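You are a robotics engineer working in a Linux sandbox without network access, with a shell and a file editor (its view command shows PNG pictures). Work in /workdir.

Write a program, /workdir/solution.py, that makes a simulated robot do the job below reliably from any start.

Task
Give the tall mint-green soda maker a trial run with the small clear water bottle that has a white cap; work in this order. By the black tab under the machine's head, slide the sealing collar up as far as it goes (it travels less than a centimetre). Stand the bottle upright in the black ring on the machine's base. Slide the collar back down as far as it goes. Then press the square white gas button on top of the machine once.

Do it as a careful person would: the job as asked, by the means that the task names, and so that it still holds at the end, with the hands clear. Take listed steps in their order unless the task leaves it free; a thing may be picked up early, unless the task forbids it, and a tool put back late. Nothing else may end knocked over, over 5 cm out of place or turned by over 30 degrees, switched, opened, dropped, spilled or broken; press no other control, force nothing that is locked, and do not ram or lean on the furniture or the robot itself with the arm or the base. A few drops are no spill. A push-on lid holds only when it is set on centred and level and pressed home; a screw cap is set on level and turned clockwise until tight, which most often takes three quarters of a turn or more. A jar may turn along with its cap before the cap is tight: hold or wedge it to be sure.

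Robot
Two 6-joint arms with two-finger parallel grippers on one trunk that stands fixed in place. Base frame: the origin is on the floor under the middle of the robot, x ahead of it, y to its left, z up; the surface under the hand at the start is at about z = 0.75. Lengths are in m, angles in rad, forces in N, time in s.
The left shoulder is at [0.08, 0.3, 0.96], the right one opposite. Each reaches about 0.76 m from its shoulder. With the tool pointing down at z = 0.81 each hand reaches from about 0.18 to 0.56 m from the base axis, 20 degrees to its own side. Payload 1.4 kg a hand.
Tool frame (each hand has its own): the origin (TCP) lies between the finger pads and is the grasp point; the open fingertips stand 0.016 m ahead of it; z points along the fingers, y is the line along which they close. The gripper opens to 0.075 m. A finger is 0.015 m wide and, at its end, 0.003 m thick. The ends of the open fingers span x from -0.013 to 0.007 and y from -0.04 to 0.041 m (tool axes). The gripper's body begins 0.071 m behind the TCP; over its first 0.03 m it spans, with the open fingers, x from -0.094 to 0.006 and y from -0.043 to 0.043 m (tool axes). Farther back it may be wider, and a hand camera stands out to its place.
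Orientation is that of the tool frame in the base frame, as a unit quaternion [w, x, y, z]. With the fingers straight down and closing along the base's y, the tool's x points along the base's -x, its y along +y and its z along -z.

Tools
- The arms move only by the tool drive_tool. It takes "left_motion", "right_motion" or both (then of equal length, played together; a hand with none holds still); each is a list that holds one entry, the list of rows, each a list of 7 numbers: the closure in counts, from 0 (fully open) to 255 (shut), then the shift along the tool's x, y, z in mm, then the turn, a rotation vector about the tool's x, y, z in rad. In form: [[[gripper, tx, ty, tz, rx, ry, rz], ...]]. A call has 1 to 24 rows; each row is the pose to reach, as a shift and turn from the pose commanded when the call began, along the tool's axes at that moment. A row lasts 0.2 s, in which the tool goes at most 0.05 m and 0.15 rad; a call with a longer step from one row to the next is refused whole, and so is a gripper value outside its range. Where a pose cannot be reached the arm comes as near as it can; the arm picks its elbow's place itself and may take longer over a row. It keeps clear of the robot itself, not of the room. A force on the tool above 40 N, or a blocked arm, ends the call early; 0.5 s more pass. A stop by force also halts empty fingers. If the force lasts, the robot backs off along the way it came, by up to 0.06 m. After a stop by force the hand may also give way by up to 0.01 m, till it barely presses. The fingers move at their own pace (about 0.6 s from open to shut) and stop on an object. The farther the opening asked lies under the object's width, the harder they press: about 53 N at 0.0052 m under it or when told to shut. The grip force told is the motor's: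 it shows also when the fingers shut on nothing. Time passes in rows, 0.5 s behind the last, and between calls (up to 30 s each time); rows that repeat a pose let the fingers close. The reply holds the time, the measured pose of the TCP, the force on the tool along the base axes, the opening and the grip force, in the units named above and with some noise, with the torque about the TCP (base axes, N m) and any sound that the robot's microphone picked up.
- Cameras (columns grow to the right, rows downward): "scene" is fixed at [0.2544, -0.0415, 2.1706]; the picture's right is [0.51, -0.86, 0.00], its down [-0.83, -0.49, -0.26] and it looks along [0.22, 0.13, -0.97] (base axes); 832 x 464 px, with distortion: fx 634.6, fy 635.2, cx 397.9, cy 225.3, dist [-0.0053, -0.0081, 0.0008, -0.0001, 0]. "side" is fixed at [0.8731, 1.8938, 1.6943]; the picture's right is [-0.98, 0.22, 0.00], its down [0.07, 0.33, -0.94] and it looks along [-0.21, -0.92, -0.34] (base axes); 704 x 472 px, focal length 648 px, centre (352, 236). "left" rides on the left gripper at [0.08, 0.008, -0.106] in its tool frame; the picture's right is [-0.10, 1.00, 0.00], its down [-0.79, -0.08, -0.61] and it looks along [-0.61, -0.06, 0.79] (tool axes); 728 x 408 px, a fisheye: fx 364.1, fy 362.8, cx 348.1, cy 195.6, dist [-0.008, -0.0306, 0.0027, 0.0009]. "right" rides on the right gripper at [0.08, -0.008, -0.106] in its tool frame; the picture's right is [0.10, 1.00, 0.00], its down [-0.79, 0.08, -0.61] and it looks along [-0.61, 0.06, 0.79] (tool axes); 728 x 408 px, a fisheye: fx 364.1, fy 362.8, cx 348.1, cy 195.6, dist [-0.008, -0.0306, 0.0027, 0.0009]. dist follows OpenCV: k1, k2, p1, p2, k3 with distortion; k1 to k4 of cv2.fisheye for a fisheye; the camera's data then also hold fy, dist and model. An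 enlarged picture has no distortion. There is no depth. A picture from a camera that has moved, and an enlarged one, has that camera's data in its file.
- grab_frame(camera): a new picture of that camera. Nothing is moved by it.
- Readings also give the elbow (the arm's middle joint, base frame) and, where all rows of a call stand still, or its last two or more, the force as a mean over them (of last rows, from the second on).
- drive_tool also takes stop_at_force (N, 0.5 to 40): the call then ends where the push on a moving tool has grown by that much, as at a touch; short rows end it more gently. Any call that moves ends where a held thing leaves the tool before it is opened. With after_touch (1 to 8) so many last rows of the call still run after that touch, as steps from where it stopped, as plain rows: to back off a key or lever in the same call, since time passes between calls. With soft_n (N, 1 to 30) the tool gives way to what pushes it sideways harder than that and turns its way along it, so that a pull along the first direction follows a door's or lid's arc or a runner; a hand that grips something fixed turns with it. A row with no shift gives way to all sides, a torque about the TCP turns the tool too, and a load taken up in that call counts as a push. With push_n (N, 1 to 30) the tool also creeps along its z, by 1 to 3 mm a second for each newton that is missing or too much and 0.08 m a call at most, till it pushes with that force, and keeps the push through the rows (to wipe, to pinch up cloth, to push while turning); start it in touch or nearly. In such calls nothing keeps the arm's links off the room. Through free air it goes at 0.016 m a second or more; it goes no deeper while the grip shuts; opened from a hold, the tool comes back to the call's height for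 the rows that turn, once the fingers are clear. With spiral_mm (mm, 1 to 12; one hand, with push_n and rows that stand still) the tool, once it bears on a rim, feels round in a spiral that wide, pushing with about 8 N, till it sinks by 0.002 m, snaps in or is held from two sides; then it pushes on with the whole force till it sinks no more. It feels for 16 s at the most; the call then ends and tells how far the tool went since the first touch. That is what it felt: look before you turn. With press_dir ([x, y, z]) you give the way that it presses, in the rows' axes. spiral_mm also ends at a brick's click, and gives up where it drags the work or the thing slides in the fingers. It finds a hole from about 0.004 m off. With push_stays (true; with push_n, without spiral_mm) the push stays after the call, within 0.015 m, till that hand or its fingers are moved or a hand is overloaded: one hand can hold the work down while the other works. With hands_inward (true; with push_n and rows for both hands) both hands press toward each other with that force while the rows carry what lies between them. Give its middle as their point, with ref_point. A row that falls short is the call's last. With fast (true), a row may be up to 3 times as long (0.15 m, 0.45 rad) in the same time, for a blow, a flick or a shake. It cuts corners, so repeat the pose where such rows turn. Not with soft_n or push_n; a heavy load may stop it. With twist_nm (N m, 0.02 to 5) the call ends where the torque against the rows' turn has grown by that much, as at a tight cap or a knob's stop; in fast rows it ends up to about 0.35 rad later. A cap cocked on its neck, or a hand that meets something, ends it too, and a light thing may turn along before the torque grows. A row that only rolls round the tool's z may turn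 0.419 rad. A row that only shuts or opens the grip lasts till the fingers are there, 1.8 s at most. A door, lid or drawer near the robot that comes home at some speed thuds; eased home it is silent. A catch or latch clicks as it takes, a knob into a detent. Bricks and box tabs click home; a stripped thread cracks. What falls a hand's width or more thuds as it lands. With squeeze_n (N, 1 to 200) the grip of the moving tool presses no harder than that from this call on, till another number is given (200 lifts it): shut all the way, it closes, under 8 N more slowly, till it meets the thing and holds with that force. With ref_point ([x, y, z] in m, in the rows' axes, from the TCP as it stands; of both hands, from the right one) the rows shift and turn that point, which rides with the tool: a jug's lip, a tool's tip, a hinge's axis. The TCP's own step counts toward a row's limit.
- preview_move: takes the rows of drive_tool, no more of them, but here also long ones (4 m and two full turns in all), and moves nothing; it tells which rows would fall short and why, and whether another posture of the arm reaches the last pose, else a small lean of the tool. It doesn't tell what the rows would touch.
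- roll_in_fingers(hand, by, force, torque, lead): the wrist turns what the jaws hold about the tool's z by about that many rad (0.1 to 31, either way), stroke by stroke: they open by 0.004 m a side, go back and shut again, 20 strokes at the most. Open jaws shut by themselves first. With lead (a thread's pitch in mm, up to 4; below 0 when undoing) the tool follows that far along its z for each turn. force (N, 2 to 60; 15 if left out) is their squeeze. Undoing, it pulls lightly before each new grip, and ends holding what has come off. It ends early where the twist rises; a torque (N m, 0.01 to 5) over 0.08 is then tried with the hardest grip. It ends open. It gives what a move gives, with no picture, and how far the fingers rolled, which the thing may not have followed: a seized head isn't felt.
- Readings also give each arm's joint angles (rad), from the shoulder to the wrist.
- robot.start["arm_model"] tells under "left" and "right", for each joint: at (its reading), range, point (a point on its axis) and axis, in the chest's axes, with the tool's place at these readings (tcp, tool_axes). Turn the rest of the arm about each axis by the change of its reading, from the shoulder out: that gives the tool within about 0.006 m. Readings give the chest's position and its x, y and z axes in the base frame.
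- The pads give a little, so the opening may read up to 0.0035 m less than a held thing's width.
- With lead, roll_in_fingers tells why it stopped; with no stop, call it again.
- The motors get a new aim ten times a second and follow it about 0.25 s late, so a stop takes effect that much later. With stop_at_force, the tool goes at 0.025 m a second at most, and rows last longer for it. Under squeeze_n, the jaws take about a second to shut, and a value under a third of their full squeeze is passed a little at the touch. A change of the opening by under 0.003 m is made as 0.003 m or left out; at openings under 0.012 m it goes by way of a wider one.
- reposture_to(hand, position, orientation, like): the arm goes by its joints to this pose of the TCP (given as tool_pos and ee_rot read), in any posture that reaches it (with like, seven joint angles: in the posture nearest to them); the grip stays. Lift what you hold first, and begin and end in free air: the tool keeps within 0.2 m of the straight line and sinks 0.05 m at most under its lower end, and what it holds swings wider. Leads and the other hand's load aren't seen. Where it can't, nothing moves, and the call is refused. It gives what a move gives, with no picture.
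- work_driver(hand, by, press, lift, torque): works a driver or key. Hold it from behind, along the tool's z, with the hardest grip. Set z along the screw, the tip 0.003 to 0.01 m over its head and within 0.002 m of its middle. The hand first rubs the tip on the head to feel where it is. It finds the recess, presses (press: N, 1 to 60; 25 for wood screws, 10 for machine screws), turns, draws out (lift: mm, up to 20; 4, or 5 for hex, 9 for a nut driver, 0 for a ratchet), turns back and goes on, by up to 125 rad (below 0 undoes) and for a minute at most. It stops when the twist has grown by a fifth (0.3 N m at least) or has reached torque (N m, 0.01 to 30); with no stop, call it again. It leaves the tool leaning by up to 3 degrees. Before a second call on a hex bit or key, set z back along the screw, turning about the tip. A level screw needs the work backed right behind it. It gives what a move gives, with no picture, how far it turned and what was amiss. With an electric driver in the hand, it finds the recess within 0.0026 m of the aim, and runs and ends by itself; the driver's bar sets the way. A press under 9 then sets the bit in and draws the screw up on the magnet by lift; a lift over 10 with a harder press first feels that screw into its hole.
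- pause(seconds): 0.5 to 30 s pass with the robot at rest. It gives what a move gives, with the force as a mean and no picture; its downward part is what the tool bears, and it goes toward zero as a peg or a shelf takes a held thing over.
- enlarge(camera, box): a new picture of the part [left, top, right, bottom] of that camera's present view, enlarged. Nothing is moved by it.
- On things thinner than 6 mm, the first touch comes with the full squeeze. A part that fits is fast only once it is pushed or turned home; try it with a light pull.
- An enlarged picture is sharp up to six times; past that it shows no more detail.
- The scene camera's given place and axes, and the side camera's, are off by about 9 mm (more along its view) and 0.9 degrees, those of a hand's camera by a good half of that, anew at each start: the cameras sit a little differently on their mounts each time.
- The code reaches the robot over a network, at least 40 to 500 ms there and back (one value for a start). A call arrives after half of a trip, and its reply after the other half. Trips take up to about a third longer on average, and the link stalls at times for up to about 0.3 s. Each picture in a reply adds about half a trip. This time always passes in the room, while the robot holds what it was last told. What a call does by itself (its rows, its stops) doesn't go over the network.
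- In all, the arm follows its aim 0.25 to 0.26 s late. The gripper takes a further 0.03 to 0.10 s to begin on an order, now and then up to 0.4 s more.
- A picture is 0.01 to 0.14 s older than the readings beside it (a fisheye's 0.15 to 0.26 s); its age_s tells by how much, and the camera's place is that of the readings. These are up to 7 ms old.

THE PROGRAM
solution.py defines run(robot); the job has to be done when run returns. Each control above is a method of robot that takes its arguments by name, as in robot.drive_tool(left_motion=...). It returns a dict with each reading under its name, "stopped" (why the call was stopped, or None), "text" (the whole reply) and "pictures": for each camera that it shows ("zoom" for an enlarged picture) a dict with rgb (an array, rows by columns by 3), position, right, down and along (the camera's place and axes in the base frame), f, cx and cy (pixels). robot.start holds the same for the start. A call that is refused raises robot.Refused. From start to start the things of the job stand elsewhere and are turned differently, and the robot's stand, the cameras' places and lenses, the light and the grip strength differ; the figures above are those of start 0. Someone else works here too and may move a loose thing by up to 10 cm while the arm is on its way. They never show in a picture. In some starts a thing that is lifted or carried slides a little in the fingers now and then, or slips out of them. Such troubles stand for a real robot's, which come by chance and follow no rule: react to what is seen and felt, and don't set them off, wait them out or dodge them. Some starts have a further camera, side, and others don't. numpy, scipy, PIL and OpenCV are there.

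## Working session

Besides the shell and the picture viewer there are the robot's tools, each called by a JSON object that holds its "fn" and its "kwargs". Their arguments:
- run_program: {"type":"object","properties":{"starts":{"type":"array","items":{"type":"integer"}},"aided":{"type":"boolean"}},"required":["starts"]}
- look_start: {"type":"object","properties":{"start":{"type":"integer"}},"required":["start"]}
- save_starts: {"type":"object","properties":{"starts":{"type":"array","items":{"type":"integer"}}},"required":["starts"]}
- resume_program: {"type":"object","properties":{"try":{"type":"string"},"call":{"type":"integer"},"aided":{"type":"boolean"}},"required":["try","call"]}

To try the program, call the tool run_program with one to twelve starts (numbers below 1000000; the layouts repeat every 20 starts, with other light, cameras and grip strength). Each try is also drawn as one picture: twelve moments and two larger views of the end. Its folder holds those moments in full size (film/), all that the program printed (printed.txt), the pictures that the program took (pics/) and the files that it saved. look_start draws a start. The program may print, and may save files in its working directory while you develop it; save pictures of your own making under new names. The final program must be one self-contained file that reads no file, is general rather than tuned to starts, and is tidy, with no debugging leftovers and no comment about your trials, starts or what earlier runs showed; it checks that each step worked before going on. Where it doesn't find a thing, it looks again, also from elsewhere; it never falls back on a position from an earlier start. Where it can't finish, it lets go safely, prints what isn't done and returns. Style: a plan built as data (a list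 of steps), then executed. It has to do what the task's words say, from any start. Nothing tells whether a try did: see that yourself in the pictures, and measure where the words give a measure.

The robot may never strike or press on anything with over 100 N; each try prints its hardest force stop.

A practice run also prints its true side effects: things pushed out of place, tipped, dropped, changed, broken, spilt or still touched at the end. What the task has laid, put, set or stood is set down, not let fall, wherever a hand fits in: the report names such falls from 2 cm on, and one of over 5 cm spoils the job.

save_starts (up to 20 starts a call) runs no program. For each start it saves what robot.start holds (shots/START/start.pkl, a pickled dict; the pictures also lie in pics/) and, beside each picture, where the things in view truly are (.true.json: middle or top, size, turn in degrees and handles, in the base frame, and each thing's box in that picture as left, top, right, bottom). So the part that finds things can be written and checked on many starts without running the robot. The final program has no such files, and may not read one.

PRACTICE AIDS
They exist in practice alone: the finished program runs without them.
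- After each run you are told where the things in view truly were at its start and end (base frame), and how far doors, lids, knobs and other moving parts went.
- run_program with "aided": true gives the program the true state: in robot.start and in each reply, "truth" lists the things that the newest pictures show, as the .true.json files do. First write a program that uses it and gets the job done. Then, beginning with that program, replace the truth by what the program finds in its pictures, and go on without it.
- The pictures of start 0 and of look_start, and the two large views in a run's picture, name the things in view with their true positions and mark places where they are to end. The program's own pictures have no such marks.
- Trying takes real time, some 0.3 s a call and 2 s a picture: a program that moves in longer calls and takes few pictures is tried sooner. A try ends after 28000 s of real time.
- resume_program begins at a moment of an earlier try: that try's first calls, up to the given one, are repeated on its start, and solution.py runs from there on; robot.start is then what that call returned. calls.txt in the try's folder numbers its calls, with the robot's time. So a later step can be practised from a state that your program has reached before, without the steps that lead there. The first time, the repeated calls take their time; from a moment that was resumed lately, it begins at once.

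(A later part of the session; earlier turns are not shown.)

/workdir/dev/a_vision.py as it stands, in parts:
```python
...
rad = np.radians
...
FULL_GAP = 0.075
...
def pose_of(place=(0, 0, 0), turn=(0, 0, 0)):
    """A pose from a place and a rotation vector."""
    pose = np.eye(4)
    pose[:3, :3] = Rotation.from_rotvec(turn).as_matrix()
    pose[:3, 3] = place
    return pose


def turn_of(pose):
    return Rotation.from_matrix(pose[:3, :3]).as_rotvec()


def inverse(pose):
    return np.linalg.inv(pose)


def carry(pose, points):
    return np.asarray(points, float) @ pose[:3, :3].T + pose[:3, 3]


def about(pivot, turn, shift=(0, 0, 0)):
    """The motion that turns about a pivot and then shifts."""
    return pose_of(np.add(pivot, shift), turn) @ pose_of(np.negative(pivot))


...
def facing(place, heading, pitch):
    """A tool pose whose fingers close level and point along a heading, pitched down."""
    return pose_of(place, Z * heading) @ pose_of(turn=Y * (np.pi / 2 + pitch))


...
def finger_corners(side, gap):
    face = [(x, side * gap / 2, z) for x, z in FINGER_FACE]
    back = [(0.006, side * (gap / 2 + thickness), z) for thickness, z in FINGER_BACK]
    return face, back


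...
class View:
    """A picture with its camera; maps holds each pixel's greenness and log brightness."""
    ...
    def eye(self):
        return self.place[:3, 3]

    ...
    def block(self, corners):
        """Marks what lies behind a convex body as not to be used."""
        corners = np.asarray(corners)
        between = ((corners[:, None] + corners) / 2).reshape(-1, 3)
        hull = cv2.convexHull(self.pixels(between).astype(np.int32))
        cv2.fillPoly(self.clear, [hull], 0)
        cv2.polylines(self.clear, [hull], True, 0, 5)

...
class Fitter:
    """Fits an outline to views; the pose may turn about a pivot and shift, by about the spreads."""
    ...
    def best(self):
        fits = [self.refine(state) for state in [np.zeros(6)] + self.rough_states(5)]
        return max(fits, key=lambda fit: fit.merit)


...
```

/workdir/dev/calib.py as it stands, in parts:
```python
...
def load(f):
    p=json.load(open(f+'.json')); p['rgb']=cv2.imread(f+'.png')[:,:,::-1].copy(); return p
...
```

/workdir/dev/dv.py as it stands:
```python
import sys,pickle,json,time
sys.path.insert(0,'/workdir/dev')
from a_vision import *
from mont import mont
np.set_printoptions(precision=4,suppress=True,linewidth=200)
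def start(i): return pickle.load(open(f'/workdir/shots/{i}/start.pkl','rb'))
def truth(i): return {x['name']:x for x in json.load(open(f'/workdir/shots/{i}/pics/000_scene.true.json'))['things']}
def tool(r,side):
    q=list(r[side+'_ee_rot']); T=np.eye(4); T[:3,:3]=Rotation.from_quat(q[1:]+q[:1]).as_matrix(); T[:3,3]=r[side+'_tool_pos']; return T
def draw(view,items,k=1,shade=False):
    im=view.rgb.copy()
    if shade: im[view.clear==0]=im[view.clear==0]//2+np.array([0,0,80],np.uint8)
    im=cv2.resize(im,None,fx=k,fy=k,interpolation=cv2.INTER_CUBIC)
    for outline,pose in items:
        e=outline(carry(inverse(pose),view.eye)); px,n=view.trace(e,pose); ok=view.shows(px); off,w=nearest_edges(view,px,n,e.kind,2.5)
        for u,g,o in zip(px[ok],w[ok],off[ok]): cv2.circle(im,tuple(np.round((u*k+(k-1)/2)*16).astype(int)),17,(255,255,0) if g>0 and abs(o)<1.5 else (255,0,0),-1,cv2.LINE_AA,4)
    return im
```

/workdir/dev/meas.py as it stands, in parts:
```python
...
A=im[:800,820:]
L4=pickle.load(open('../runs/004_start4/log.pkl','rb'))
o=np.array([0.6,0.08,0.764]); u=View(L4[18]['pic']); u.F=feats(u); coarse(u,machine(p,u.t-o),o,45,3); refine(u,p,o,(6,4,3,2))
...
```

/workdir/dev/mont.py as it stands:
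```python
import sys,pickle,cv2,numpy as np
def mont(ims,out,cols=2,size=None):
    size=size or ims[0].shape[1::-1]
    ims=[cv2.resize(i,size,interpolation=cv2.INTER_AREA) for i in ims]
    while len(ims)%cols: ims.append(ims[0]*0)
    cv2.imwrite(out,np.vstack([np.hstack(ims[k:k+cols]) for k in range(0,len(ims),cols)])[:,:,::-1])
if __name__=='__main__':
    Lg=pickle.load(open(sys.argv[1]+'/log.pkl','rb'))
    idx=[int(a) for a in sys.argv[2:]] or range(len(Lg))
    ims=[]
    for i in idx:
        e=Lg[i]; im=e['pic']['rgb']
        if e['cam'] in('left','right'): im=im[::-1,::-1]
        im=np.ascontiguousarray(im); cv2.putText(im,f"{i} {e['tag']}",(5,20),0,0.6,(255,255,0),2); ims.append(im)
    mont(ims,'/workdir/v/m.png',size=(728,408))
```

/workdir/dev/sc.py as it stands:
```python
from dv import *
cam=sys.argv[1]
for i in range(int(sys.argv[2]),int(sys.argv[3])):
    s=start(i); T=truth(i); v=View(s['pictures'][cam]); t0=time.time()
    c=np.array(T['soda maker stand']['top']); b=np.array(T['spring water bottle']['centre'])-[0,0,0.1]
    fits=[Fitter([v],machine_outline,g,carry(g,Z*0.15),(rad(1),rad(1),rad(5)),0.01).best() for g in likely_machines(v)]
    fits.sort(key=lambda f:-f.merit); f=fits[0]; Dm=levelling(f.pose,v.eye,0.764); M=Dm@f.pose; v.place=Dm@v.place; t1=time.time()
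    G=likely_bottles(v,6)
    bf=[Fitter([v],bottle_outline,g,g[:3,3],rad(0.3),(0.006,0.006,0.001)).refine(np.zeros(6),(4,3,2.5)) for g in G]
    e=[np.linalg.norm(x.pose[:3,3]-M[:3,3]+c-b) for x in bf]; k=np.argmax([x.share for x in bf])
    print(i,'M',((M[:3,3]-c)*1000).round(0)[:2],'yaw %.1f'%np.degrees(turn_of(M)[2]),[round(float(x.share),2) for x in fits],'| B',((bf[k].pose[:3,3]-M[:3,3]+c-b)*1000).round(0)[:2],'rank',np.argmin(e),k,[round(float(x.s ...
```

```bash
cd /workdir/dev
cat > b_arm.py <<'EOF'


# ---------------------------------------------------------------- arms

class Arm:
    """One arm. Its true tool pose is its reading times an error that the pictures tell."""

    def __init__(self, robot, side):
        self.robot, self.side = robot, side
        self.read(robot.start)
        self.aim = self.reading.copy()
        self.error = np.eye(4)
        self.closure = 0
        self.given_mount = inverse(self.reading) @ View(robot.start["pictures"][side]).place
        self.mount = self.given_mount
        self.mount_known = self.find_fingers(robot.start["pictures"][side])

    @property
    def pose(self):
        return self.reading @ self.error

    @property
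    def place(self):
        return self.pose[:3, 3]

    def read(self, reply):
        w, x, y, z = reply[self.side + "_ee_rot"]
        self.reading = pose_of(reply[self.side + "_tool_pos"], Rotation.from_quat([x, y, z, w]).as_rotvec())
        self.force = np.array(reply[self.side + "_contact_force"])
        self.gap = reply[self.side + "_finger_gap"]
        self.reply = reply

    def find_fingers(self, picture):
        """Tells from the open fingers in a picture how the camera sits on the hand."""
        view = View(picture)
        view.place = self.given_mount
        fit = Fitter([view], fingers_outline, np.eye(4), view.eye, rad(0.4), 0.004).best()
        if fit.share > 0.55:
            self.mount = inverse(fit.pose) @ self.given_mount
        return fit.share > 0.55

    def look(self):
        """A new picture from the hand's camera, with the hand itself blocked out."""
        picture = self.robot.grab_frame(camera=self.side)["pictures"][self.side]
        if not self.mount_known and self.gap > FULL_GAP - 0.001:
            self.mount_known = self.find_fingers(picture)
        view = View(picture)
        self.reading = view.place @ inverse(self.given_mount)
        view.place = self.pose @ self.mount
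        for side in (1, -1):
            face, back = finger_corners(side, self.gap)
            root = [(x, side * (self.gap / 2 + y), -0.07) for x in (0.006, -0.09) for y in (0, 0.025)]
            view.block(carry(self.pose, face + back + root))
        view.block(carry(self.pose, [(x, y, -0.066) for x in (0.004, -0.094) for y in (-0.05, 0.05)]))
        return view

    def correct(self, motion, view):
        """Takes in that the hand, and the view from it, truly lie so much off."""
        self.error = inverse(self.reading) @ motion @ self.pose
        view.place = motion @ view.place

    def play(self, poses, **options):
        """Commands one row for each pose; tells whether they all ran."""
        for first in range(0, len(poses), 24):
            part = poses[first:first + 24]
            steps = [inverse(self.aim) @ pose for pose in part]
            rows = [[self.closure, *(1000 * step[:3, 3]).tolist(), *turn_of(step).tolist()] for step in steps]
            self.read(self.robot.drive_tool(**{self.side + "_motion": [rows]}, **options))
            self.aim = self.reading.copy() if self.reply["stopped"] else part[-1]
            if self.reply["stopped"]:
                return False
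        return True

    def steer(self, aims, step=0.03, rest=1, **options):
        """Commands a way through the aims, at so many metres a row, and rests at its end."""
        poses = [self.aim]
        for aim in aims:
            start = poses[-1]
            shift, turn = aim[:3, 3] - start[:3, 3], turn_of(aim @ inverse(start))
            rows = int(max(np.linalg.norm(shift) / step, np.linalg.norm(turn) / min(4 * step, 0.12))) + 1
            poses += [about(start[:3, 3], turn * k, shift * k) @ start for k in np.arange(1, rows + 1) / rows]
        return self.play(poses[1:] + poses[-1:] * rest, **options)

    def travel(self, *targets, **options):
        """Moves through true poses, to within the joints' friction."""
        return self.steer([target @ inverse(self.error) for target in targets], **options)

    def shift(self, shift, **options):
        """Moves the command on by a shift."""
        return self.steer([pose_of(shift) @ self.aim], **options)

    def nudge(self, target, gain=1.0, **options):
        """Moves the command on by what the tool still lacks of a true pose."""
        turn, shift = turn_of(target @ inverse(self.pose)), target[:3, 3] - self.place
        return self.steer([about(self.aim[:3, 3], gain * turn, gain * shift) @ self.aim], **options)

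    def grip(self, gap, rest=3, **options):
        self.closure = int(round(255 * (1 - gap / FULL_GAP)))
        return self.steer([], rest=rest, **options)
EOF
cat > x_hooks.py <<'EOF'


# ================================================================ development hooks
import pickle as _pk
np.set_printoptions(precision=4, suppress=True, linewidth=220)
LOG = []
def _tr(reply):
    T = {t['name']: t for t in reply.get('truth') or []}
    out = ''
    if 'soda maker sealing collar' in T: out += ' collar=%.1f' % (1000 * T['soda maker sealing collar']['now'])
    if 'soda maker gas button' in T: out += ' btn=%.1f' % (1000 * T['soda maker gas button']['now'])
    if 'soda maker' in T: out += ' M=%s/%s/%s' % (T['soda maker']['centre'], T['soda maker']['yaw'], T['soda maker']['tilt'])
    if 'spring water bottle' in T: out += ' B=%s/%s' % (T['spring water bottle']['centre'], T['spring water bottle']['tilt'])
    return out
def status(a, tag=''):
    r = a.reply
    extra = [l for l in r['text'].split('\n') if not l.startswith(('left_', 'right_', 'chest', 'time_s', 'left joints', 'right joints'))]
    print(f"{a.side[0]} {tag} t={r['time_s']} p={a.place} lag={((a.reading-a.aim)[:3,3]*1000).round(1)} {np.degrees(turn_of(a.reading@inverse(a.aim))).round(1)} F={a.force} gap={a.gap} gf={r[a.side+'_gripper_force']}{_tr(r)}", r['stopped'] or '', extra or '')
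def keep(view, tag, items=()):
    LOG.append(dict(tag=tag, rgb=view.rgb, place=view.place.copy(), focal=view.focal, centre=view.centre, fisheye=view.fisheye, dist=view.dist, clear=view.clear, items=[(o.__name__, p) for o, p in items]))
def dump(): _pk.dump(LOG, open('log.pkl', 'wb'))
EOF
cat > e3.py <<'EOF'
def run(robot):
    T = {t['name']: t for t in robot.start['truth']}
    M = pose_of(T['soda maker stand']['top'])
    L = Arm(robot, 'left')
    def locate(a, tag, turn=rad(3), shift=0.008):
        v = a.look(); f = Fitter([v], machine_outline, M, a.place, turn, shift).best()
        a.correct(M @ inverse(f.pose), v); keep(v, tag, [(machine_outline, M)])
        print('  ', tag, 'share %.2f hits %.0f' % (f.share, f.hits), 'err', a.error[:3, 3] * 1000, np.degrees(turn_of(a.error)).round(2), 'rel', carry(inverse(M), a.place))
    L.travel(M @ facing((-0.21, 0.04, 0.24), rad(-10), rad(48))); status(L); locate(L, 'far')
    L.travel(M @ facing((-0.125, 0, 0.236), 0, rad(22))); status(L); locate(L, 'near', rad(1.5), 0.004)
    tgt = M @ facing((-0.10, 0, 0.236), 0, rad(22))
    for k in range(3): L.nudge(tgt); status(L, 'nudge')
    locate(L, 'near', rad(1.5), 0.004)
    tgt = M @ facing((-0.062, 0, 0.237), 0, rad(22))
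    for k in range(3): L.nudge(tgt, step=0.015); status(L, 'nudge')
    locate(L, 'at', rad(1), 0.003)
    L.grip(0.0, rest=6, squeeze_n=30); status(L, 'grip')
    for k in range(9): L.shift(Z * 0.003, rest=2); status(L, 'up')
    locate(L, 'up', rad(1), 0.003)
    L.shift(-Z * 0.008, rest=2); status(L, 'relax')
    L.grip(0.075); status(L, 'open'); locate(L, 'open', rad(1), 0.003)
    robot.pause(seconds=10); L.nudge(M @ facing((-0.062, 0, 0.243), 0, rad(22))); status(L, 'wait')
    L.grip(0.0, rest=6, squeeze_n=30); status(L, 'grip')
    for k in range(9): L.shift(-Z * 0.003, rest=2); status(L, 'down')
    L.grip(0.075); status(L, 'open')
    L.travel(M @ facing((-0.125, 0, 0.236), 0, rad(22))); status(L); locate(L, 'near', rad(1.5), 0.004)
    L.travel(M @ facing((-0.125, 0, 0.37), 0, rad(22))); status(L); locate(L, 'high', rad(1.5), 0.004)
    L.travel(M @ facing((-0.06, 0, 0.37), rad(-15), rad(22))); status(L); locate(L, 'high', rad(1.5), 0.004)
    L.grip(0.0)
    tgt = M @ facing((-0.007, 0.004, 0.355), rad(-15), rad(22))
    for k in range(2): L.nudge(tgt, step=0.015); status(L, 'nudge')
    locate(L, 'over', rad(1), 0.003)
    for k in range(14): L.shift(-Z * 0.003, rest=2); status(L, 'press')
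    locate(L, 'pressed', rad(1), 0.003)
    L.shift(Z * 0.05); status(L, 'off')
    L.travel(M @ facing((-0.15, 0, 0.37), 0, rad(30))); L.grip(0.075); locate(L, 'after', rad(1.5), 0.004)
    dump()
EOF
cat a_vision.py b_arm.py x_hooks.py e3.py > ../solution.py
cat > rv.py <<'EOF'
from dv import *
import a_vision as A, glob
def views(run):
    out=[]
    for e in pickle.load(open(glob.glob(f'/workdir/runs/{run}*')[0]+'/log.pkl','rb')):
        P=e['place']; v=View(dict(rgb=e['rgb'],position=P[:3,3],right=P[:3,0],down=P[:3,1],along=P[:3,2],f=e['focal'][0],fy=e['focal'][1],cx=e['centre'][0],cy=e['centre'][1],dist=e['dist'],model='fisheye' if e['fisheye'] else None))
        v.clear=e['clear']; v.tag=e['tag']; v.items=[(getattr(A,o),p) for o,p in e['items']]; v.extra=e.get('extra'); out.append(v)
    return out
def sheet(V,idx=None,out='/workdir/v/m.png',cols=3,size=(560,408),items=None):
    ims=[]
    for i in (idx if idx is not None else range(len(V))):
        v=V[i]; im=draw(v,v.items if items is None else items)
        if v.fisheye: im=im[::-1,::-1][:,100:660]
        im=np.ascontiguousarray(cv2.resize(im,size,interpolation=cv2.INTER_AREA)); cv2.putText(im,f"{i} {v.tag}",(5,18),0,0.55,(0,255,255),2); ims.append(im)
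    mont(ims,out,cols)
if __name__=='__main__':
    V=views(sys.argv[1]); sheet(V,[int(a) for a in sys.argv[2:]] or None)
EOF
```

```text
(no output)
```

{"fn": "run_program", "kwargs": {"starts": [0], "aided": true}}

```text
start 0: the program ran to its end; ended at 96 s after 68 calls; force stops 0; side effects: none; picture: runs/006_start0/film.png
truly, at the start (base frame, m): soda maker sealing collar middle [0.586, 0.13, 1.002], slid to 0.0075 (shut 0.0, open 0.008); spring water bottle middle [0.606, -0.01, 0.85], turned -125.0 degrees; soda maker stand top [0.6, 0.13, 0.764], turned -90.0 degrees; soda maker gas button middle [0.61, 0.13, 1.088], slid to -0.0 (shut 0.0, open 0.004); red napkin middle [0.45, -0.35, 0.752], its own corners [[0.526, -0.427, 0.751], [0.527, -0.42, 0.752], [0.521, -0.422, 0.753], [0.52, -0.423, 0.754]], 26% lying open; red napkin middle [0.449, 0.551, 0.75], its own corners [[0.605, 0.393, 0.751], [0.607, 0.694, 0.755], [0.303, 0.703, 0.751], [0.301, 0.401, 0.751]], 100% lying open; soda maker middle [0.65, 0.13, 0.922], turned -90.0 degrees; chewable vitamin tablet middle [0.72, 0.372, 0.757], turned 90.0 degrees; chewable vitamin tablet middle [0.72, 0.4, 0.757], turned 90.0 degrees; little tablet dish middle [0.72, 0.4, 0.756], turned 90.0 degrees; chewable vitamin tablet middle [0.72, 0.428, 0.757], turned 90.0 degrees; sunday pill box lid middle [0.713, 0.536, 0.778], turned to -0.0 degrees (shut 0.0, open 110.0); saturday pill box lid middle [0.713, 0.574, 0.778], turned to -0.0 degrees (shut 0.0, open 110.0)
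truly, at the end (base frame, m): soda maker sealing collar middle [0.582, 0.131, 1.002], slid to 0.0075 (shut 0.0, open 0.008); spring water bottle middle [0.606, -0.01, 0.85], turned -125.0 degrees; soda maker stand top [0.596, 0.131, 0.764], turned -90.0 degrees; soda maker gas button middle [0.606, 0.131, 1.089], slid to -0.0 (shut 0.0, open 0.004); red napkin middle [0.45, -0.35, 0.752], its own corners [[0.526, -0.427, 0.751], [0.527, -0.42, 0.752], [0.521, -0.422, 0.753], [0.52, -0.423, 0.754]], 26% lying open; soda maker middle [0.646, 0.131, 0.922], turned -90.0 degrees
truly, parts that move: soda maker sealing collar slides from 0 (shut) to 8 (open) mm: 7.5 at the start, 7.4 to 7.5 on the way, 7.5 at the end; soda maker gas button slides from 0 (shut) to 4 (open) mm: -0 at the start, -0 to 4 on the way, -0 at the end; sunday pill box lid turns from 0 (shut) to 110 (open) degrees: -0 at the start, -0 to -0 on the way, -0 at the end; saturday pill box lid turns from 0 (shut) to 110 (open) degrees: -0 at the start, -0 to -0 on the way, -0 at the end; radio volume knob turns from 0 (shut) to 270 (open) degrees: 0 at the start, 0 to 0 on the way, 0 at the end; radio tuning knob turns from 0 (shut) to 270 (open) degrees: 0 at the start, 0 to 0 on the way, 0 at the end
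0.1356 1.1118] lag=[-0.6 -1.6  2.6] [-0.   0.1  0.2] F=[-1.6 -0.2  0.7] gap=0.0 gf=36.9 collar=7.5 btn=-0.0 M=[0.646, 0.131, 0.922]/-90.0/0 B=[0.606, -0.01, 0.85]/0  
l press t=78.8 p=[0.5941 0.136  1.1091] lag=[-0.3 -1.2  2.9] [-0.1  0.1  0.1] F=[ 1.4 -1.4  1.4] gap=0.0 gf=36.8 collar=7.5 btn=-0.0 M=[0.646, 0.131, 0.922]/-90.0/0 B=[0.606, -0.01, 0.85]/0  
l press t=80.0 p=[0.595  0.1354 1.1066] lag=[ 0.6 -1.8  3.4] [-0.1 -0.2  0.1] F=[ 1.6 -0.9  1.7] gap=0.0 gf=37.6 collar=7.5 btn=-0.0 M=[0.646, 0.131, 0.922]/-90.0/0 B=[0.606, -0.01, 0.85]/0  
l press t=81.2 p=[0.5964 0.135  1.1056] lag=[ 2.1 -2.3  5.5] [-0.3 -0.7  0.2] F=[ 2.4 -1.8  2.5] gap=0.0 gf=37.5 collar=7.5 btn=0.6 M=[0.646, 0.131, 0.922]/-90.0/0 B=[0.606, -0.01, 0.85]/0  
l press t=82.4 p=[0.5972 0.1348 1.1052] lag=[ 2.9 -2.5  8.1] [-0.4 -1.   0.2] F=[ 2.8 -1.2  3. ] gap=0.0 gf=37.0 collar=7.5 btn=0.9 M=[0.646, 0.131, 0.922]/-90.0/0 B=[0.606, -0.01, 0.85]/0  
l press t=83.7 p=[0.5983 0.1343 1.104 ] lag=[ 4.1 -3.  10. ] [-0.5 -1.5  0.2] F=[ 4.2 -1.9  2.7] gap=0.0 gf=37.4 collar=7.5 btn=1.7 M=[0.646, 0.131, 0.922]/-90.0/0 B=[0.606, -0.01, 0.85]/0  
l press t=84.9 p=[0.5997 0.1339 1.1029] lag=[ 5.6 -3.4 11.9] [-0.7 -2.2  0.2] F=[ 4.3 -1.5  3.1] gap=0.0 gf=37.1 collar=7.5 btn=2.7 M=[0.646, 0.131, 0.922]/-90.0/0 B=[0.606, -0.01, 0.85]/0  ['heard: click']
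l press t=86.1 p=[0.6001 0.134  1.1023] lag=[ 6.  -3.3 14.3] [-0.9 -2.6  0.2] F=[ 4.3 -1.9  2.4] gap=0.0 gf=37.3 collar=7.5 btn=3.0 M=[0.646, 0.131, 0.922]/-90.0/0 B=[0.606, -0.01, 0.85]/0  
l press t=87.4 p=[0.6007 0.1337 1.1015] lag=[ 6.6 -3.6 16.6] [-1.  -3.   0.2] F=[ 4.9 -1.1  3.7] gap=0.0 gf=37.2 collar=7.5 btn=3.6 M=[0.646, 0.131, 0.922]/-90.0/0 B=[0.606, -0.01, 0.85]/0  
l press t=88.6 p=[0.6016 0.1336 1.1007] lag=[ 7.6 -3.8 18.8] [-1.1 -3.3  0.2] F=[ 4.2 -2.   3.4] gap=0.0 gf=36.8 collar=7.5 btn=3.9 M=[0.646, 0.131, 0.922]/-90.0/0 B=[0.606, -0.01, 0.85]/0  
l press t=89.8 p=[0.6017 0.1335 1.1004] lag=[ 7.7 -3.9 21.5] [-1.2 -3.8  0.3] F=[ 4.1 -2.8  3.4] gap=0.0 gf=37.5 collar=7.5 btn=4.0 M=[0.646, 0.131, 0.922]/-90.0/0 B=[0.606, -0.01, 0.85]/0  
   pressed share 0.72 hits 43 err [-5.7572 -2.5224 -3.9352] [-0.18 -2.24  0.52] rel [0.0048 0.0028 0.3365]
l off t=91.4 p=[0.596  0.1349 1.1305] lag=[-1.4 -2.   1.2] [-0.1 -0.3  0.1] F=[-8.5  2.9 -5.5] gap=0.0 gf=36.9 collar=7.5 btn=-0.0 M=[0.646, 0.131, 0.922]/-90.0/0 B=[0.606, -0.01, 0.85]/0  
   after share 0.53 hits 54 err [-3.8378 -4.5771 -2.0897] [ 0.62 -0.67  0.28] rel [-0.1446 -0.0043  0.3661]
```

```bash
cd /workdir; cat runs/006_start0/printed.txt; ls runs/006_start0
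```

```text
l  t=2.3 p=[0.3901 0.1693 1.0028] lag=[ 0.1 -0.7 -1.2] [-0.   0.4 -0.1] F=[ 3.1 -0.2  2.6] gap=0.0751 gf=0.1 collar=7.5 btn=-0.0 M=[0.65, 0.13, 0.922]/-90.0/0 B=[0.606, -0.01, 0.85]/0  
   far share 0.75 hits 199 err [ 0.6033 -1.8001 -5.8141] [ 0.6  -1.06  0.09] rel [-0.2146  0.0383  0.2425]
l  t=4.5 p=[0.4746 0.1295 1.0029] lag=[-0.4 -0.5  2.9] [-0.3  0.   0.1] F=[-2.8  3.5  0.4] gap=0.0751 gf=0.0 collar=7.5 btn=-0.0 M=[0.65, 0.13, 0.922]/-90.0/0 B=[0.606, -0.01, 0.85]/0  
   near share 0.61 hits 88 err [-2.037  -0.3623 -5.9445] [ 0.61 -0.94  0.09] rel [-0.1243  0.0006  0.241 ]
l nudge t=5.8 p=[0.4961 0.131  0.9935] lag=[-4.2  0.2 -3.9] [-0.   0.6  0.1] F=[-3.8  1.8  0.4] gap=0.0751 gf=0.2 collar=7.5 btn=-0.0 M=[0.65, 0.13, 0.922]/-90.0/0 B=[0.606, -0.01, 0.85]/0  
l nudge t=6.9 p=[0.5017 0.1289 1.002 ] lag=[-2.4 -1.  -1.9] [-0.   0.2  0. ] F=[-2.9  1.9 -1.4] gap=0.0751 gf=0.0 collar=7.5 btn=-0.0 M=[0.65, 0.13, 0.922]/-90.0/0 B=[0.606, -0.01, 0.85]/0  
l nudge t=7.9 p=[0.5017 0.1293 1.0018] lag=[-0.7 -1.7 -0.1] [-0.  -0.1  0.1] F=[-0.8 -1.5  0.4] gap=0.0751 gf=0.0 collar=7.5 btn=-0.0 M=[0.65, 0.13, 0.922]/-90.0/0 B=[0.606, -0.01, 0.85]/0  
   near share 0.64 hits 87 err [-2.1836 -2.4022 -6.1581] [ 0.98 -0.77  0.29] rel [-0.0983 -0.0029  0.2378]
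l nudge t=9.6 p=[0.5366 0.1316 1.003 ] lag=[-2.  -0.2  1.7] [-0.3 -0.4 -0. ] F=[-4.6  1.5 -0.9] gap=0.0751 gf=0.0 collar=7.5 btn=-0.0 M=[0.65, 0.13, 0.922]/-90.0/0 B=[0.606, -0.01, 0.85]/0  
l nudge t=10.7 p=[0.5386 0.1312 0.9992] lag=[-1.5  1.1 -0.1] [-0.1 -0.1  0.2] F=[-3.5  2.3  0.5] gap=0.0751 gf=0.0 collar=7.5 btn=-0.0 M=[0.65, 0.13, 0.922]/-90.0/0 B=[0.606, -0.01, 0.85]/0  
l nudge t=11.7 p=[0.5391 0.1307 1.0004] lag=[-0.3  1.7 -0.7] [0.2 0.  0.2] F=[-1.2  0.5  0.7] gap=0.0751 gf=0.1 collar=7.5 btn=-0.0 M=[0.65, 0.13, 0.922]/-90.0/0 B=[0.606, -0.01, 0.85]/0  
   at share 0.66 hits 78 err [-2.4291 -0.9193 -5.0466] [ 0.75 -0.8   0.13] rel [-0.0599  0.0019  0.2358]
l grip t=15.8 p=[0.5406 0.1313 1.0013] lag=[0.1 0.8 0.4] [-0.   0.2 -0.1] F=[-0.9  0.6 -0.8] gap=0.0316 gf=25.7 collar=7.5 btn=-0.0 M=[0.65, 0.13, 0.922]/-90.0/0 B=[0.606, -0.01, 0.85]/0  
l up t=17.1 p=[0.5405 0.1309 1.0014] lag=[-0.   0.4 -2.5] [-0.   0.2 -0.1] F=[-2.9  1.6 -2. ] gap=0.0316 gf=26.2 collar=7.5 btn=-0.0 M=[0.65, 0.13, 0.922]/-90.0/0 B=[0.606, -0.01, 0.85]/0  
l up t=18.3 p=[0.5401 0.1311 1.0016] lag=[-0.4  0.6 -5.3] [ 0.1  0.4 -0. ] F=[-1.8  0.  -2.3] gap=0.0316 gf=25.5 collar=7.5 btn=-0.0 M=[0.649, 0.13, 0.922]/-90.0/0 B=[0.606, -0.01, 0.85]/0  
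l up t=19.6 p=[0.5399 0.1312 1.0015] lag=[-0.7  0.7 -8.4] [ 0.1  0.8 -0. ] F=[-1.5  2.7 -1.9] gap=0.0316 gf=25.7 collar=7.5 btn=-0.0 M=[0.649, 0.13, 0.922]/-90.0/0 B=[0.606, -0.01, 0.85]/0  
l up t=20.8 p=[0.5396 0.1311 1.0018] lag=[ -1.    0.6 -11.2] [ 0.1  1.  -0. ] F=[-0.9  0.4 -4.3] gap=0.0316 gf=25.7 collar=7.5 btn=-0.0 M=[0.649, 0.13, 0.922]/-90.0/0 B=[0.606, -0.01, 0.85]/0  
l up t=22.0 p=[0.5389 0.1308 1.0021] lag=[ -1.7   0.3 -13.9] [ 0.1  1.6 -0.1] F=[ 0.2 -0.1 -3.3] gap=0.0316 gf=26.3 collar=7.5 btn=-0.0 M=[0.648, 0.13, 0.922]/-90.0/0 B=[0.606, -0.01, 0.85]/0  
l up t=23.2 p=[0.5381 0.1308 1.0024] lag=[ -2.6   0.3 -16.6] [ 0.2  2.1 -0.1] F=[ 0.2  0.7 -4.7] gap=0.0316 gf=26.6 collar=7.5 btn=-0.0 M=[0.648, 0.13, 0.922]/-90.0/0 B=[0.606, -0.01, 0.85]/0  
l up t=24.5 p=[0.5374 0.1305 1.0026] lag=[ -3.3   0.  -19.4] [ 0.4  2.5 -0.1] F=[ 1.7  0.4 -4.2] gap=0.0316 gf=26.3 collar=7.4 btn=-0.0 M=[0.647, 0.131, 0.922]/-90.0/0 B=[0.606, -0.01, 0.85]/0  
l up t=25.7 p=[0.537  0.1308 1.0029] lag=[ -3.7   0.3 -22.2] [ 0.4  2.8 -0.1] F=[ 0.2  0.6 -5.2] gap=0.0316 gf=26.1 collar=7.4 btn=-0.0 M=[0.647, 0.131, 0.922]/-90.0/0 B=[0.606, -0.01, 0.85]/0  
l up t=26.9 p=[0.5362 0.131  1.003 ] lag=[ -4.5   0.5 -25.1] [ 0.5  3.3 -0.1] F=[ 0.   1.2 -4.8] gap=0.0316 gf=26.2 collar=7.4 btn=-0.0 M=[0.646, 0.131, 0.922]/-90.0/0 B=[0.606, -0.01, 0.85]/0  
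   up share 0.66 hits 62 err [-1.9914 -1.351  -1.2494] [ 0.7  -0.82  0.2 ] rel [-0.0607  0.0005  0.2368]
l relax t=28.5 p=[0.5394 0.1304 1.0007] lag=[ -4.6   0.3 -17.3] [ 0.5  3.3 -0.1] F=[ 3.9 -1.9 -1.3] gap=0.0316 gf=25.9 collar=7.4 btn=-0.0 M=[0.646, 0.131, 0.922]/-90.0/0 B=[0.606, -0.01, 0.85]/0  
l open t=30.2 p=[0.5427 0.1311 1.0057] lag=[ -1.2   1.  -12.3] [0.6 1.9 0.2] F=[ 1.7 -0.3 -2.3] gap=0.0751 gf=0.0 collar=7.4 btn=-0.0 M=[0.646, 0.131, 0.922]/-90.0/0 B=[0.606, -0.01, 0.85]/0  
   open share 0.69 hits 78 err [-3.0242 -1.7064 -1.2814] [ 0.52 -0.78  0.1 ] rel [-0.0568  0.0004  0.2423]
l wait t=42.3 p=[0.5404 0.13   1.0186] lag=[ 1.5  0.6 -1.1] [-0.1  0.2  0.2] F=[ 3.4 -0.8  0.3] gap=0.0751 gf=0.0 collar=7.4 btn=-0.0 M=[0.646, 0.131, 0.922]/-90.0/0 B=[0.606, -0.01, 0.85]/0  
l grip t=47.2 p=[0.5396 0.1293 1.0175] lag=[ 0.7 -0.1 -2.2] [0.1 0.5 0.3] F=[ 1.  -0.8 -0.6] gap=0.0 gf=30.9 collar=7.4 btn=-0.0 M=[0.646, 0.131, 0.922]/-90.0/0 B=[0.606, -0.01, 0.85]/0  
l down t=48.4 p=[0.5397 0.1301 1.0178] lag=[0.8 0.7 1.1] [0.1 0.3 0.3] F=[1.1 0.1 0.4] gap=0.0 gf=30.1 collar=7.4 btn=-0.0 M=[0.646, 0.131, 0.922]/-90.0/0 B=[0.606, -0.01, 0.85]/0  
l down t=49.6 p=[0.5396 0.1293 1.017 ] lag=[ 0.7 -0.1  3.3] [0.  0.2 0.2] F=[1.8 0.  1.3] gap=0.0 gf=30.4 collar=7.4 btn=-0.0 M=[0.646, 0.131, 0.922]/-90.0/0 B=[0.606, -0.01, 0.85]/0  
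l down t=50.9 p=[0.5399 0.1292 1.0165] lag=[ 1.  -0.2  5.8] [-0.2 -0.2  0.2] F=[0.7 0.  1.4] gap=0.0 gf=30.8 collar=7.4 btn=-0.0 M=[0.646, 0.131, 0.922]/-90.0/0 B=[0.606, -0.01, 0.85]/0  
l down t=52.1 p=[0.5402 0.1288 1.0163] lag=[ 1.3 -0.6  8.6] [-0.4 -0.5  0.2] F=[-0.7  0.4  3. ] gap=0.0 gf=30.7 collar=7.4 btn=-0.0 M=[0.646, 0.131, 0.922]/-90.0/0 B=[0.606, -0.01, 0.85]/0  
l down t=53.3 p=[0.5418 0.1291 1.0161] lag=[ 3.  -0.4 11.4] [-0.6 -1.3  0.2] F=[ 3.  -1.6  2.6] gap=0.0 gf=30.8 collar=7.4 btn=-0.0 M=[0.646, 0.131, 0.922]/-90.0/0 B=[0.606, -0.01, 0.85]/0  
l down t=54.6 p=[0.5421 0.1284 1.0158] lag=[ 3.3 -1.1 14.1] [-0.9 -1.7  0.1] F=[0.1 0.4 2. ] gap=0.0 gf=30.4 collar=7.5 btn=-0.0 M=[0.646, 0.131, 0.922]/-90.0/0 B=[0.606, -0.01, 0.85]/0  
l down t=55.8 p=[0.5429 0.1276 1.0154] lag=[ 4.1 -1.9 16.7] [-1.2 -2.2  0. ] F=[-0.4 -0.8  2.8] gap=0.0 gf=30.2 collar=7.5 btn=-0.0 M=[0.646, 0.131, 0.922]/-90.0/0 B=[0.606, -0.01, 0.85]/0  
l down t=57.0 p=[0.5437 0.1273 1.0153] lag=[ 5.  -2.2 19.6] [-1.4 -2.8  0.1] F=[-0.3 -0.6  3.4] gap=0.0 gf=30.1 collar=7.5 btn=-0.0 M=[0.646, 0.131, 0.922]/-90.0/0 B=[0.606, -0.01, 0.85]/0  
l down t=58.3 p=[0.5453 0.1267 1.0151] lag=[ 6.6 -2.8 22.4] [-1.6 -3.2  0.2] F=[ 1.  -0.9  3.4] gap=0.0 gf=30.4 collar=7.5 btn=-0.0 M=[0.646, 0.131, 0.922]/-90.0/0 B=[0.606, -0.01, 0.85]/0  
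l open t=59.9 p=[0.5422 0.1286 1.0018] lag=[ 3.4 -0.9  9.1] [-0.7 -1.5  0.1] F=[-0.7 -0.2  0.4] gap=0.0748 gf=0.0 collar=7.5 btn=-0.0 M=[0.646, 0.131, 0.922]/-90.0/0 B=[0.606, -0.01, 0.85]/0  
l  t=61.4 p=[0.4762 0.1296 0.9999] lag=[ 1.2 -0.4 -0.1] [-0.1 -0.   0.1] F=[ 4.  -2.7  0.1] gap=0.0748 gf=0.1 collar=7.5 btn=-0.0 M=[0.646, 0.131, 0.922]/-90.0/0 B=[0.606, -0.01, 0.85]/0  
   near share 0.61 hits 87 err [-3.4971 -2.4567 -1.5905] [ 0.46 -0.83  0.12] rel [-0.124  -0.0017  0.2362]
l  t=63.6 p=[0.4749 0.1297 1.1332] lag=[-0.1 -0.3 -0.8] [-0.1 -0.1 -0.1] F=[-1.2  2.1 -2.9] gap=0.0748 gf=0.1 collar=7.5 btn=-0.0 M=[0.646, 0.131, 0.922]/-90.0/0 B=[0.606, -0.01, 0.85]/0  
   high share 0.74 hits 45 err [-3.9207 -3.165  -2.5418] [ 0.71 -1.1   0.18] rel [-0.1256 -0.001   0.3696]
l  t=65.3 p=[0.5373 0.13   1.1321] lag=[-2.8  0.  -1.9] [-0.1  0.3  0.2] F=[-1.8 -0.2 -0.8] gap=0.0748 gf=0.0 collar=7.5 btn=-0.0 M=[0.646, 0.131, 0.922]/-90.0/0 B=[0.606, -0.01, 0.85]/0  
   high share 0.49 hits 27 err [-4.7503 -4.0281 -3.3854] [ 0.34 -1.18  0.44] rel [-0.0635 -0.0007  0.3687]
l nudge t=71.2 p=[0.5895 0.1331 1.1176] lag=[-4.2 -1.3 -1.2] [0.3 0.4 0.3] F=[-8.1  2.1 -4.3] gap=0.0 gf=37.3 collar=7.5 btn=-0.0 M=[0.646, 0.131, 0.922]/-90.0/0 B=[0.606, -0.01, 0.85]/0  
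l nudge t=72.3 p=[0.5953 0.1337 1.1214] lag=[-1.9 -1.7  1.2] [0.  0.1 0.2] F=[-6.8  1.6 -1.5] gap=0.0 gf=37.2 collar=7.5 btn=-0.0 M=[0.646, 0.131, 0.922]/-90.0/0 B=[0.606, -0.01, 0.85]/0  
   over share 0.69 hits 39 err [-4.4142 -2.937  -6.6457] [-0.24 -2.12  1.06] rel [-0.0077  0.0056  0.3579]
l press t=73.8 p=[0.5929 0.1352 1.123 ] lag=[-1.5 -2.   4.8] [-0.  -0.   0.2] F=[-0.7 -1.   0.6] gap=0.0 gf=37.3 collar=7.5 btn=-0.0 M=[0.646, 0.131, 0.922]/-90.0/0 B=[0.606, -0.01, 0.85]/0  
l press t=75.1 p=[0.5932 0.1351 1.1209] lag=[-1.2 -2.2  5.8] [-0.1 -0.3  0.1] F=[ 0.4 -0.8  1.6] gap=0.0 gf=37.2 collar=7.5 btn=-0.0 M=[0.646, 0.131, 0.922]/-90.0/0 B=[0.606, -0.01, 0.85]/0  
l press t=76.3 p=[0.5935 0.1351 1.118 ] lag=[-0.9 -2.1  5.8] [-0.1 -0.   0.1] F=[1.3 0.3 2.5] gap=0.0 gf=36.9 collar=7.5 btn=-0.0 M=[0.646, 0.131, 0.922]/-90.0/0 B=[0.606, -0.01, 0.85]/0  
l press t=77.5 p=[0.5938 0.1356 1.1118] lag=[-0.6 -1.6  2.6] [-0.   0.1  0.2] F=[-1.6 -0.2  0.7] gap=0.0 gf=36.9 collar=7.5 btn=-0.0 M=[0.646, 0.131, 0.922]/-90.0/0 B=[0.606, -0.01, 0.85]/0  
l press t=78.8 p=[0.5941 0.136  1.1091] lag=[-0.3 -1.2  2.9] [-0.1  0.1  0.1] F=[ 1.4 -1.4  1.4] gap=0.0 gf=36.8 collar=7.5 btn=-0.0 M=[0.646, 0.131, 0.922]/-90.0/0 B=[0.606, -0.01, 0.85]/0  
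l press t=80.0 p=[0.595  0.1354 1.1066] lag=[ 0.6 -1.8  3.4] [-0.1 -0.2  0.1] F=[ 1.6 -0.9  1.7] gap=0.0 gf=37.6 collar=7.5 btn=-0.0 M=[0.646, 0.131, 0.922]/-90.0/0 B=[0.606, -0.01, 0.85]/0  
l press t=81.2 p=[0.5964 0.135  1.1056] lag=[ 2.1 -2.3  5.5] [-0.3 -0.7  0.2] F=[ 2.4 -1.8  2.5] gap=0.0 gf=37.5 collar=7.5 btn=0.6 M=[0.646, 0.131, 0.922]/-90.0/0 B=[0.606, -0.01, 0.85]/0  
l press t=82.4 p=[0.5972 0.1348 1.1052] lag=[ 2.9 -2.5  8.1] [-0.4 -1.   0.2] F=[ 2.8 -1.2  3. ] gap=0.0 gf=37.0 collar=7.5 btn=0.9 M=[0.646, 0.131, 0.922]/-90.0/0 B=[0.606, -0.01, 0.85]/0  
l press t=83.7 p=[0.5983 0.1343 1.104 ] lag=[ 4.1 -3.  10. ] [-0.5 -1.5  0.2] F=[ 4.2 -1.9  2.7] gap=0.0 gf=37.4 collar=7.5 btn=1.7 M=[0.646, 0.131, 0.922]/-90.0/0 B=[0.606, -0.01, 0.85]/0  
l press t=84.9 p=[0.5997 0.1339 1.1029] lag=[ 5.6 -3.4 11.9] [-0.7 -2.2  0.2] F=[ 4.3 -1.5  3.1] gap=0.0 gf=37.1 collar=7.5 btn=2.7 M=[0.646, 0.131, 0.922]/-90.0/0 B=[0.606, -0.01, 0.85]/0  ['heard: click']
l press t=86.1 p=[0.6001 0.134  1.1023] lag=[ 6.  -3.3 14.3] [-0.9 -2.6  0.2] F=[ 4.3 -1.9  2.4] gap=0.0 gf=37.3 collar=7.5 btn=3.0 M=[0.646, 0.131, 0.922]/-90.0/0 B=[0.606, -0.01, 0.85]/0  
l press t=87.4 p=[0.6007 0.1337 1.1015] lag=[ 6.6 -3.6 16.6] [-1.  -3.   0.2] F=[ 4.9 -1.1  3.7] gap=0.0 gf=37.2 collar=7.5 btn=3.6 M=[0.646, 0.131, 0.922]/-90.0/0 B=[0.606, -0.01, 0.85]/0  
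l press t=88.6 p=[0.6016 0.1336 1.1007] lag=[ 7.6 -3.8 18.8] [-1.1 -3.3  0.2] F=[ 4.2 -2.   3.4] gap=0.0 gf=36.8 collar=7.5 btn=3.9 M=[0.646, 0.131, 0.922]/-90.0/0 B=[0.606, -0.01, 0.85]/0  
l press t=89.8 p=[0.6017 0.1335 1.1004] lag=[ 7.7 -3.9 21.5] [-1.2 -3.8  0.3] F=[ 4.1 -2.8  3.4] gap=0.0 gf=37.5 collar=7.5 btn=4.0 M=[0.646, 0.131, 0.922]/-90.0/0 B=[0.606, -0.01, 0.85]/0  
   pressed share 0.72 hits 43 err [-5.7572 -2.5224 -3.9352] [-0.18 -2.24  0.52] rel [0.0048 0.0028 0.3365]
l off t=91.4 p=[0.596  0.1349 1.1305] lag=[-1.4 -2.   1.2] [-0.1 -0.3  0.1] F=[-8.5  2.9 -5.5] gap=0.0 gf=36.9 collar=7.5 btn=-0.0 M=[0.646, 0.131, 0.922]/-90.0/0 B=[0.606, -0.01, 0.85]/0  
   after share 0.53 hits 54 err [-3.8378 -4.5771 -2.0897] [ 0.62 -0.67  0.28] rel [-0.1446 -0.0043  0.3661]
calls.txt
film
film.png
log.pkl
pics
printed.txt
solution.py
```

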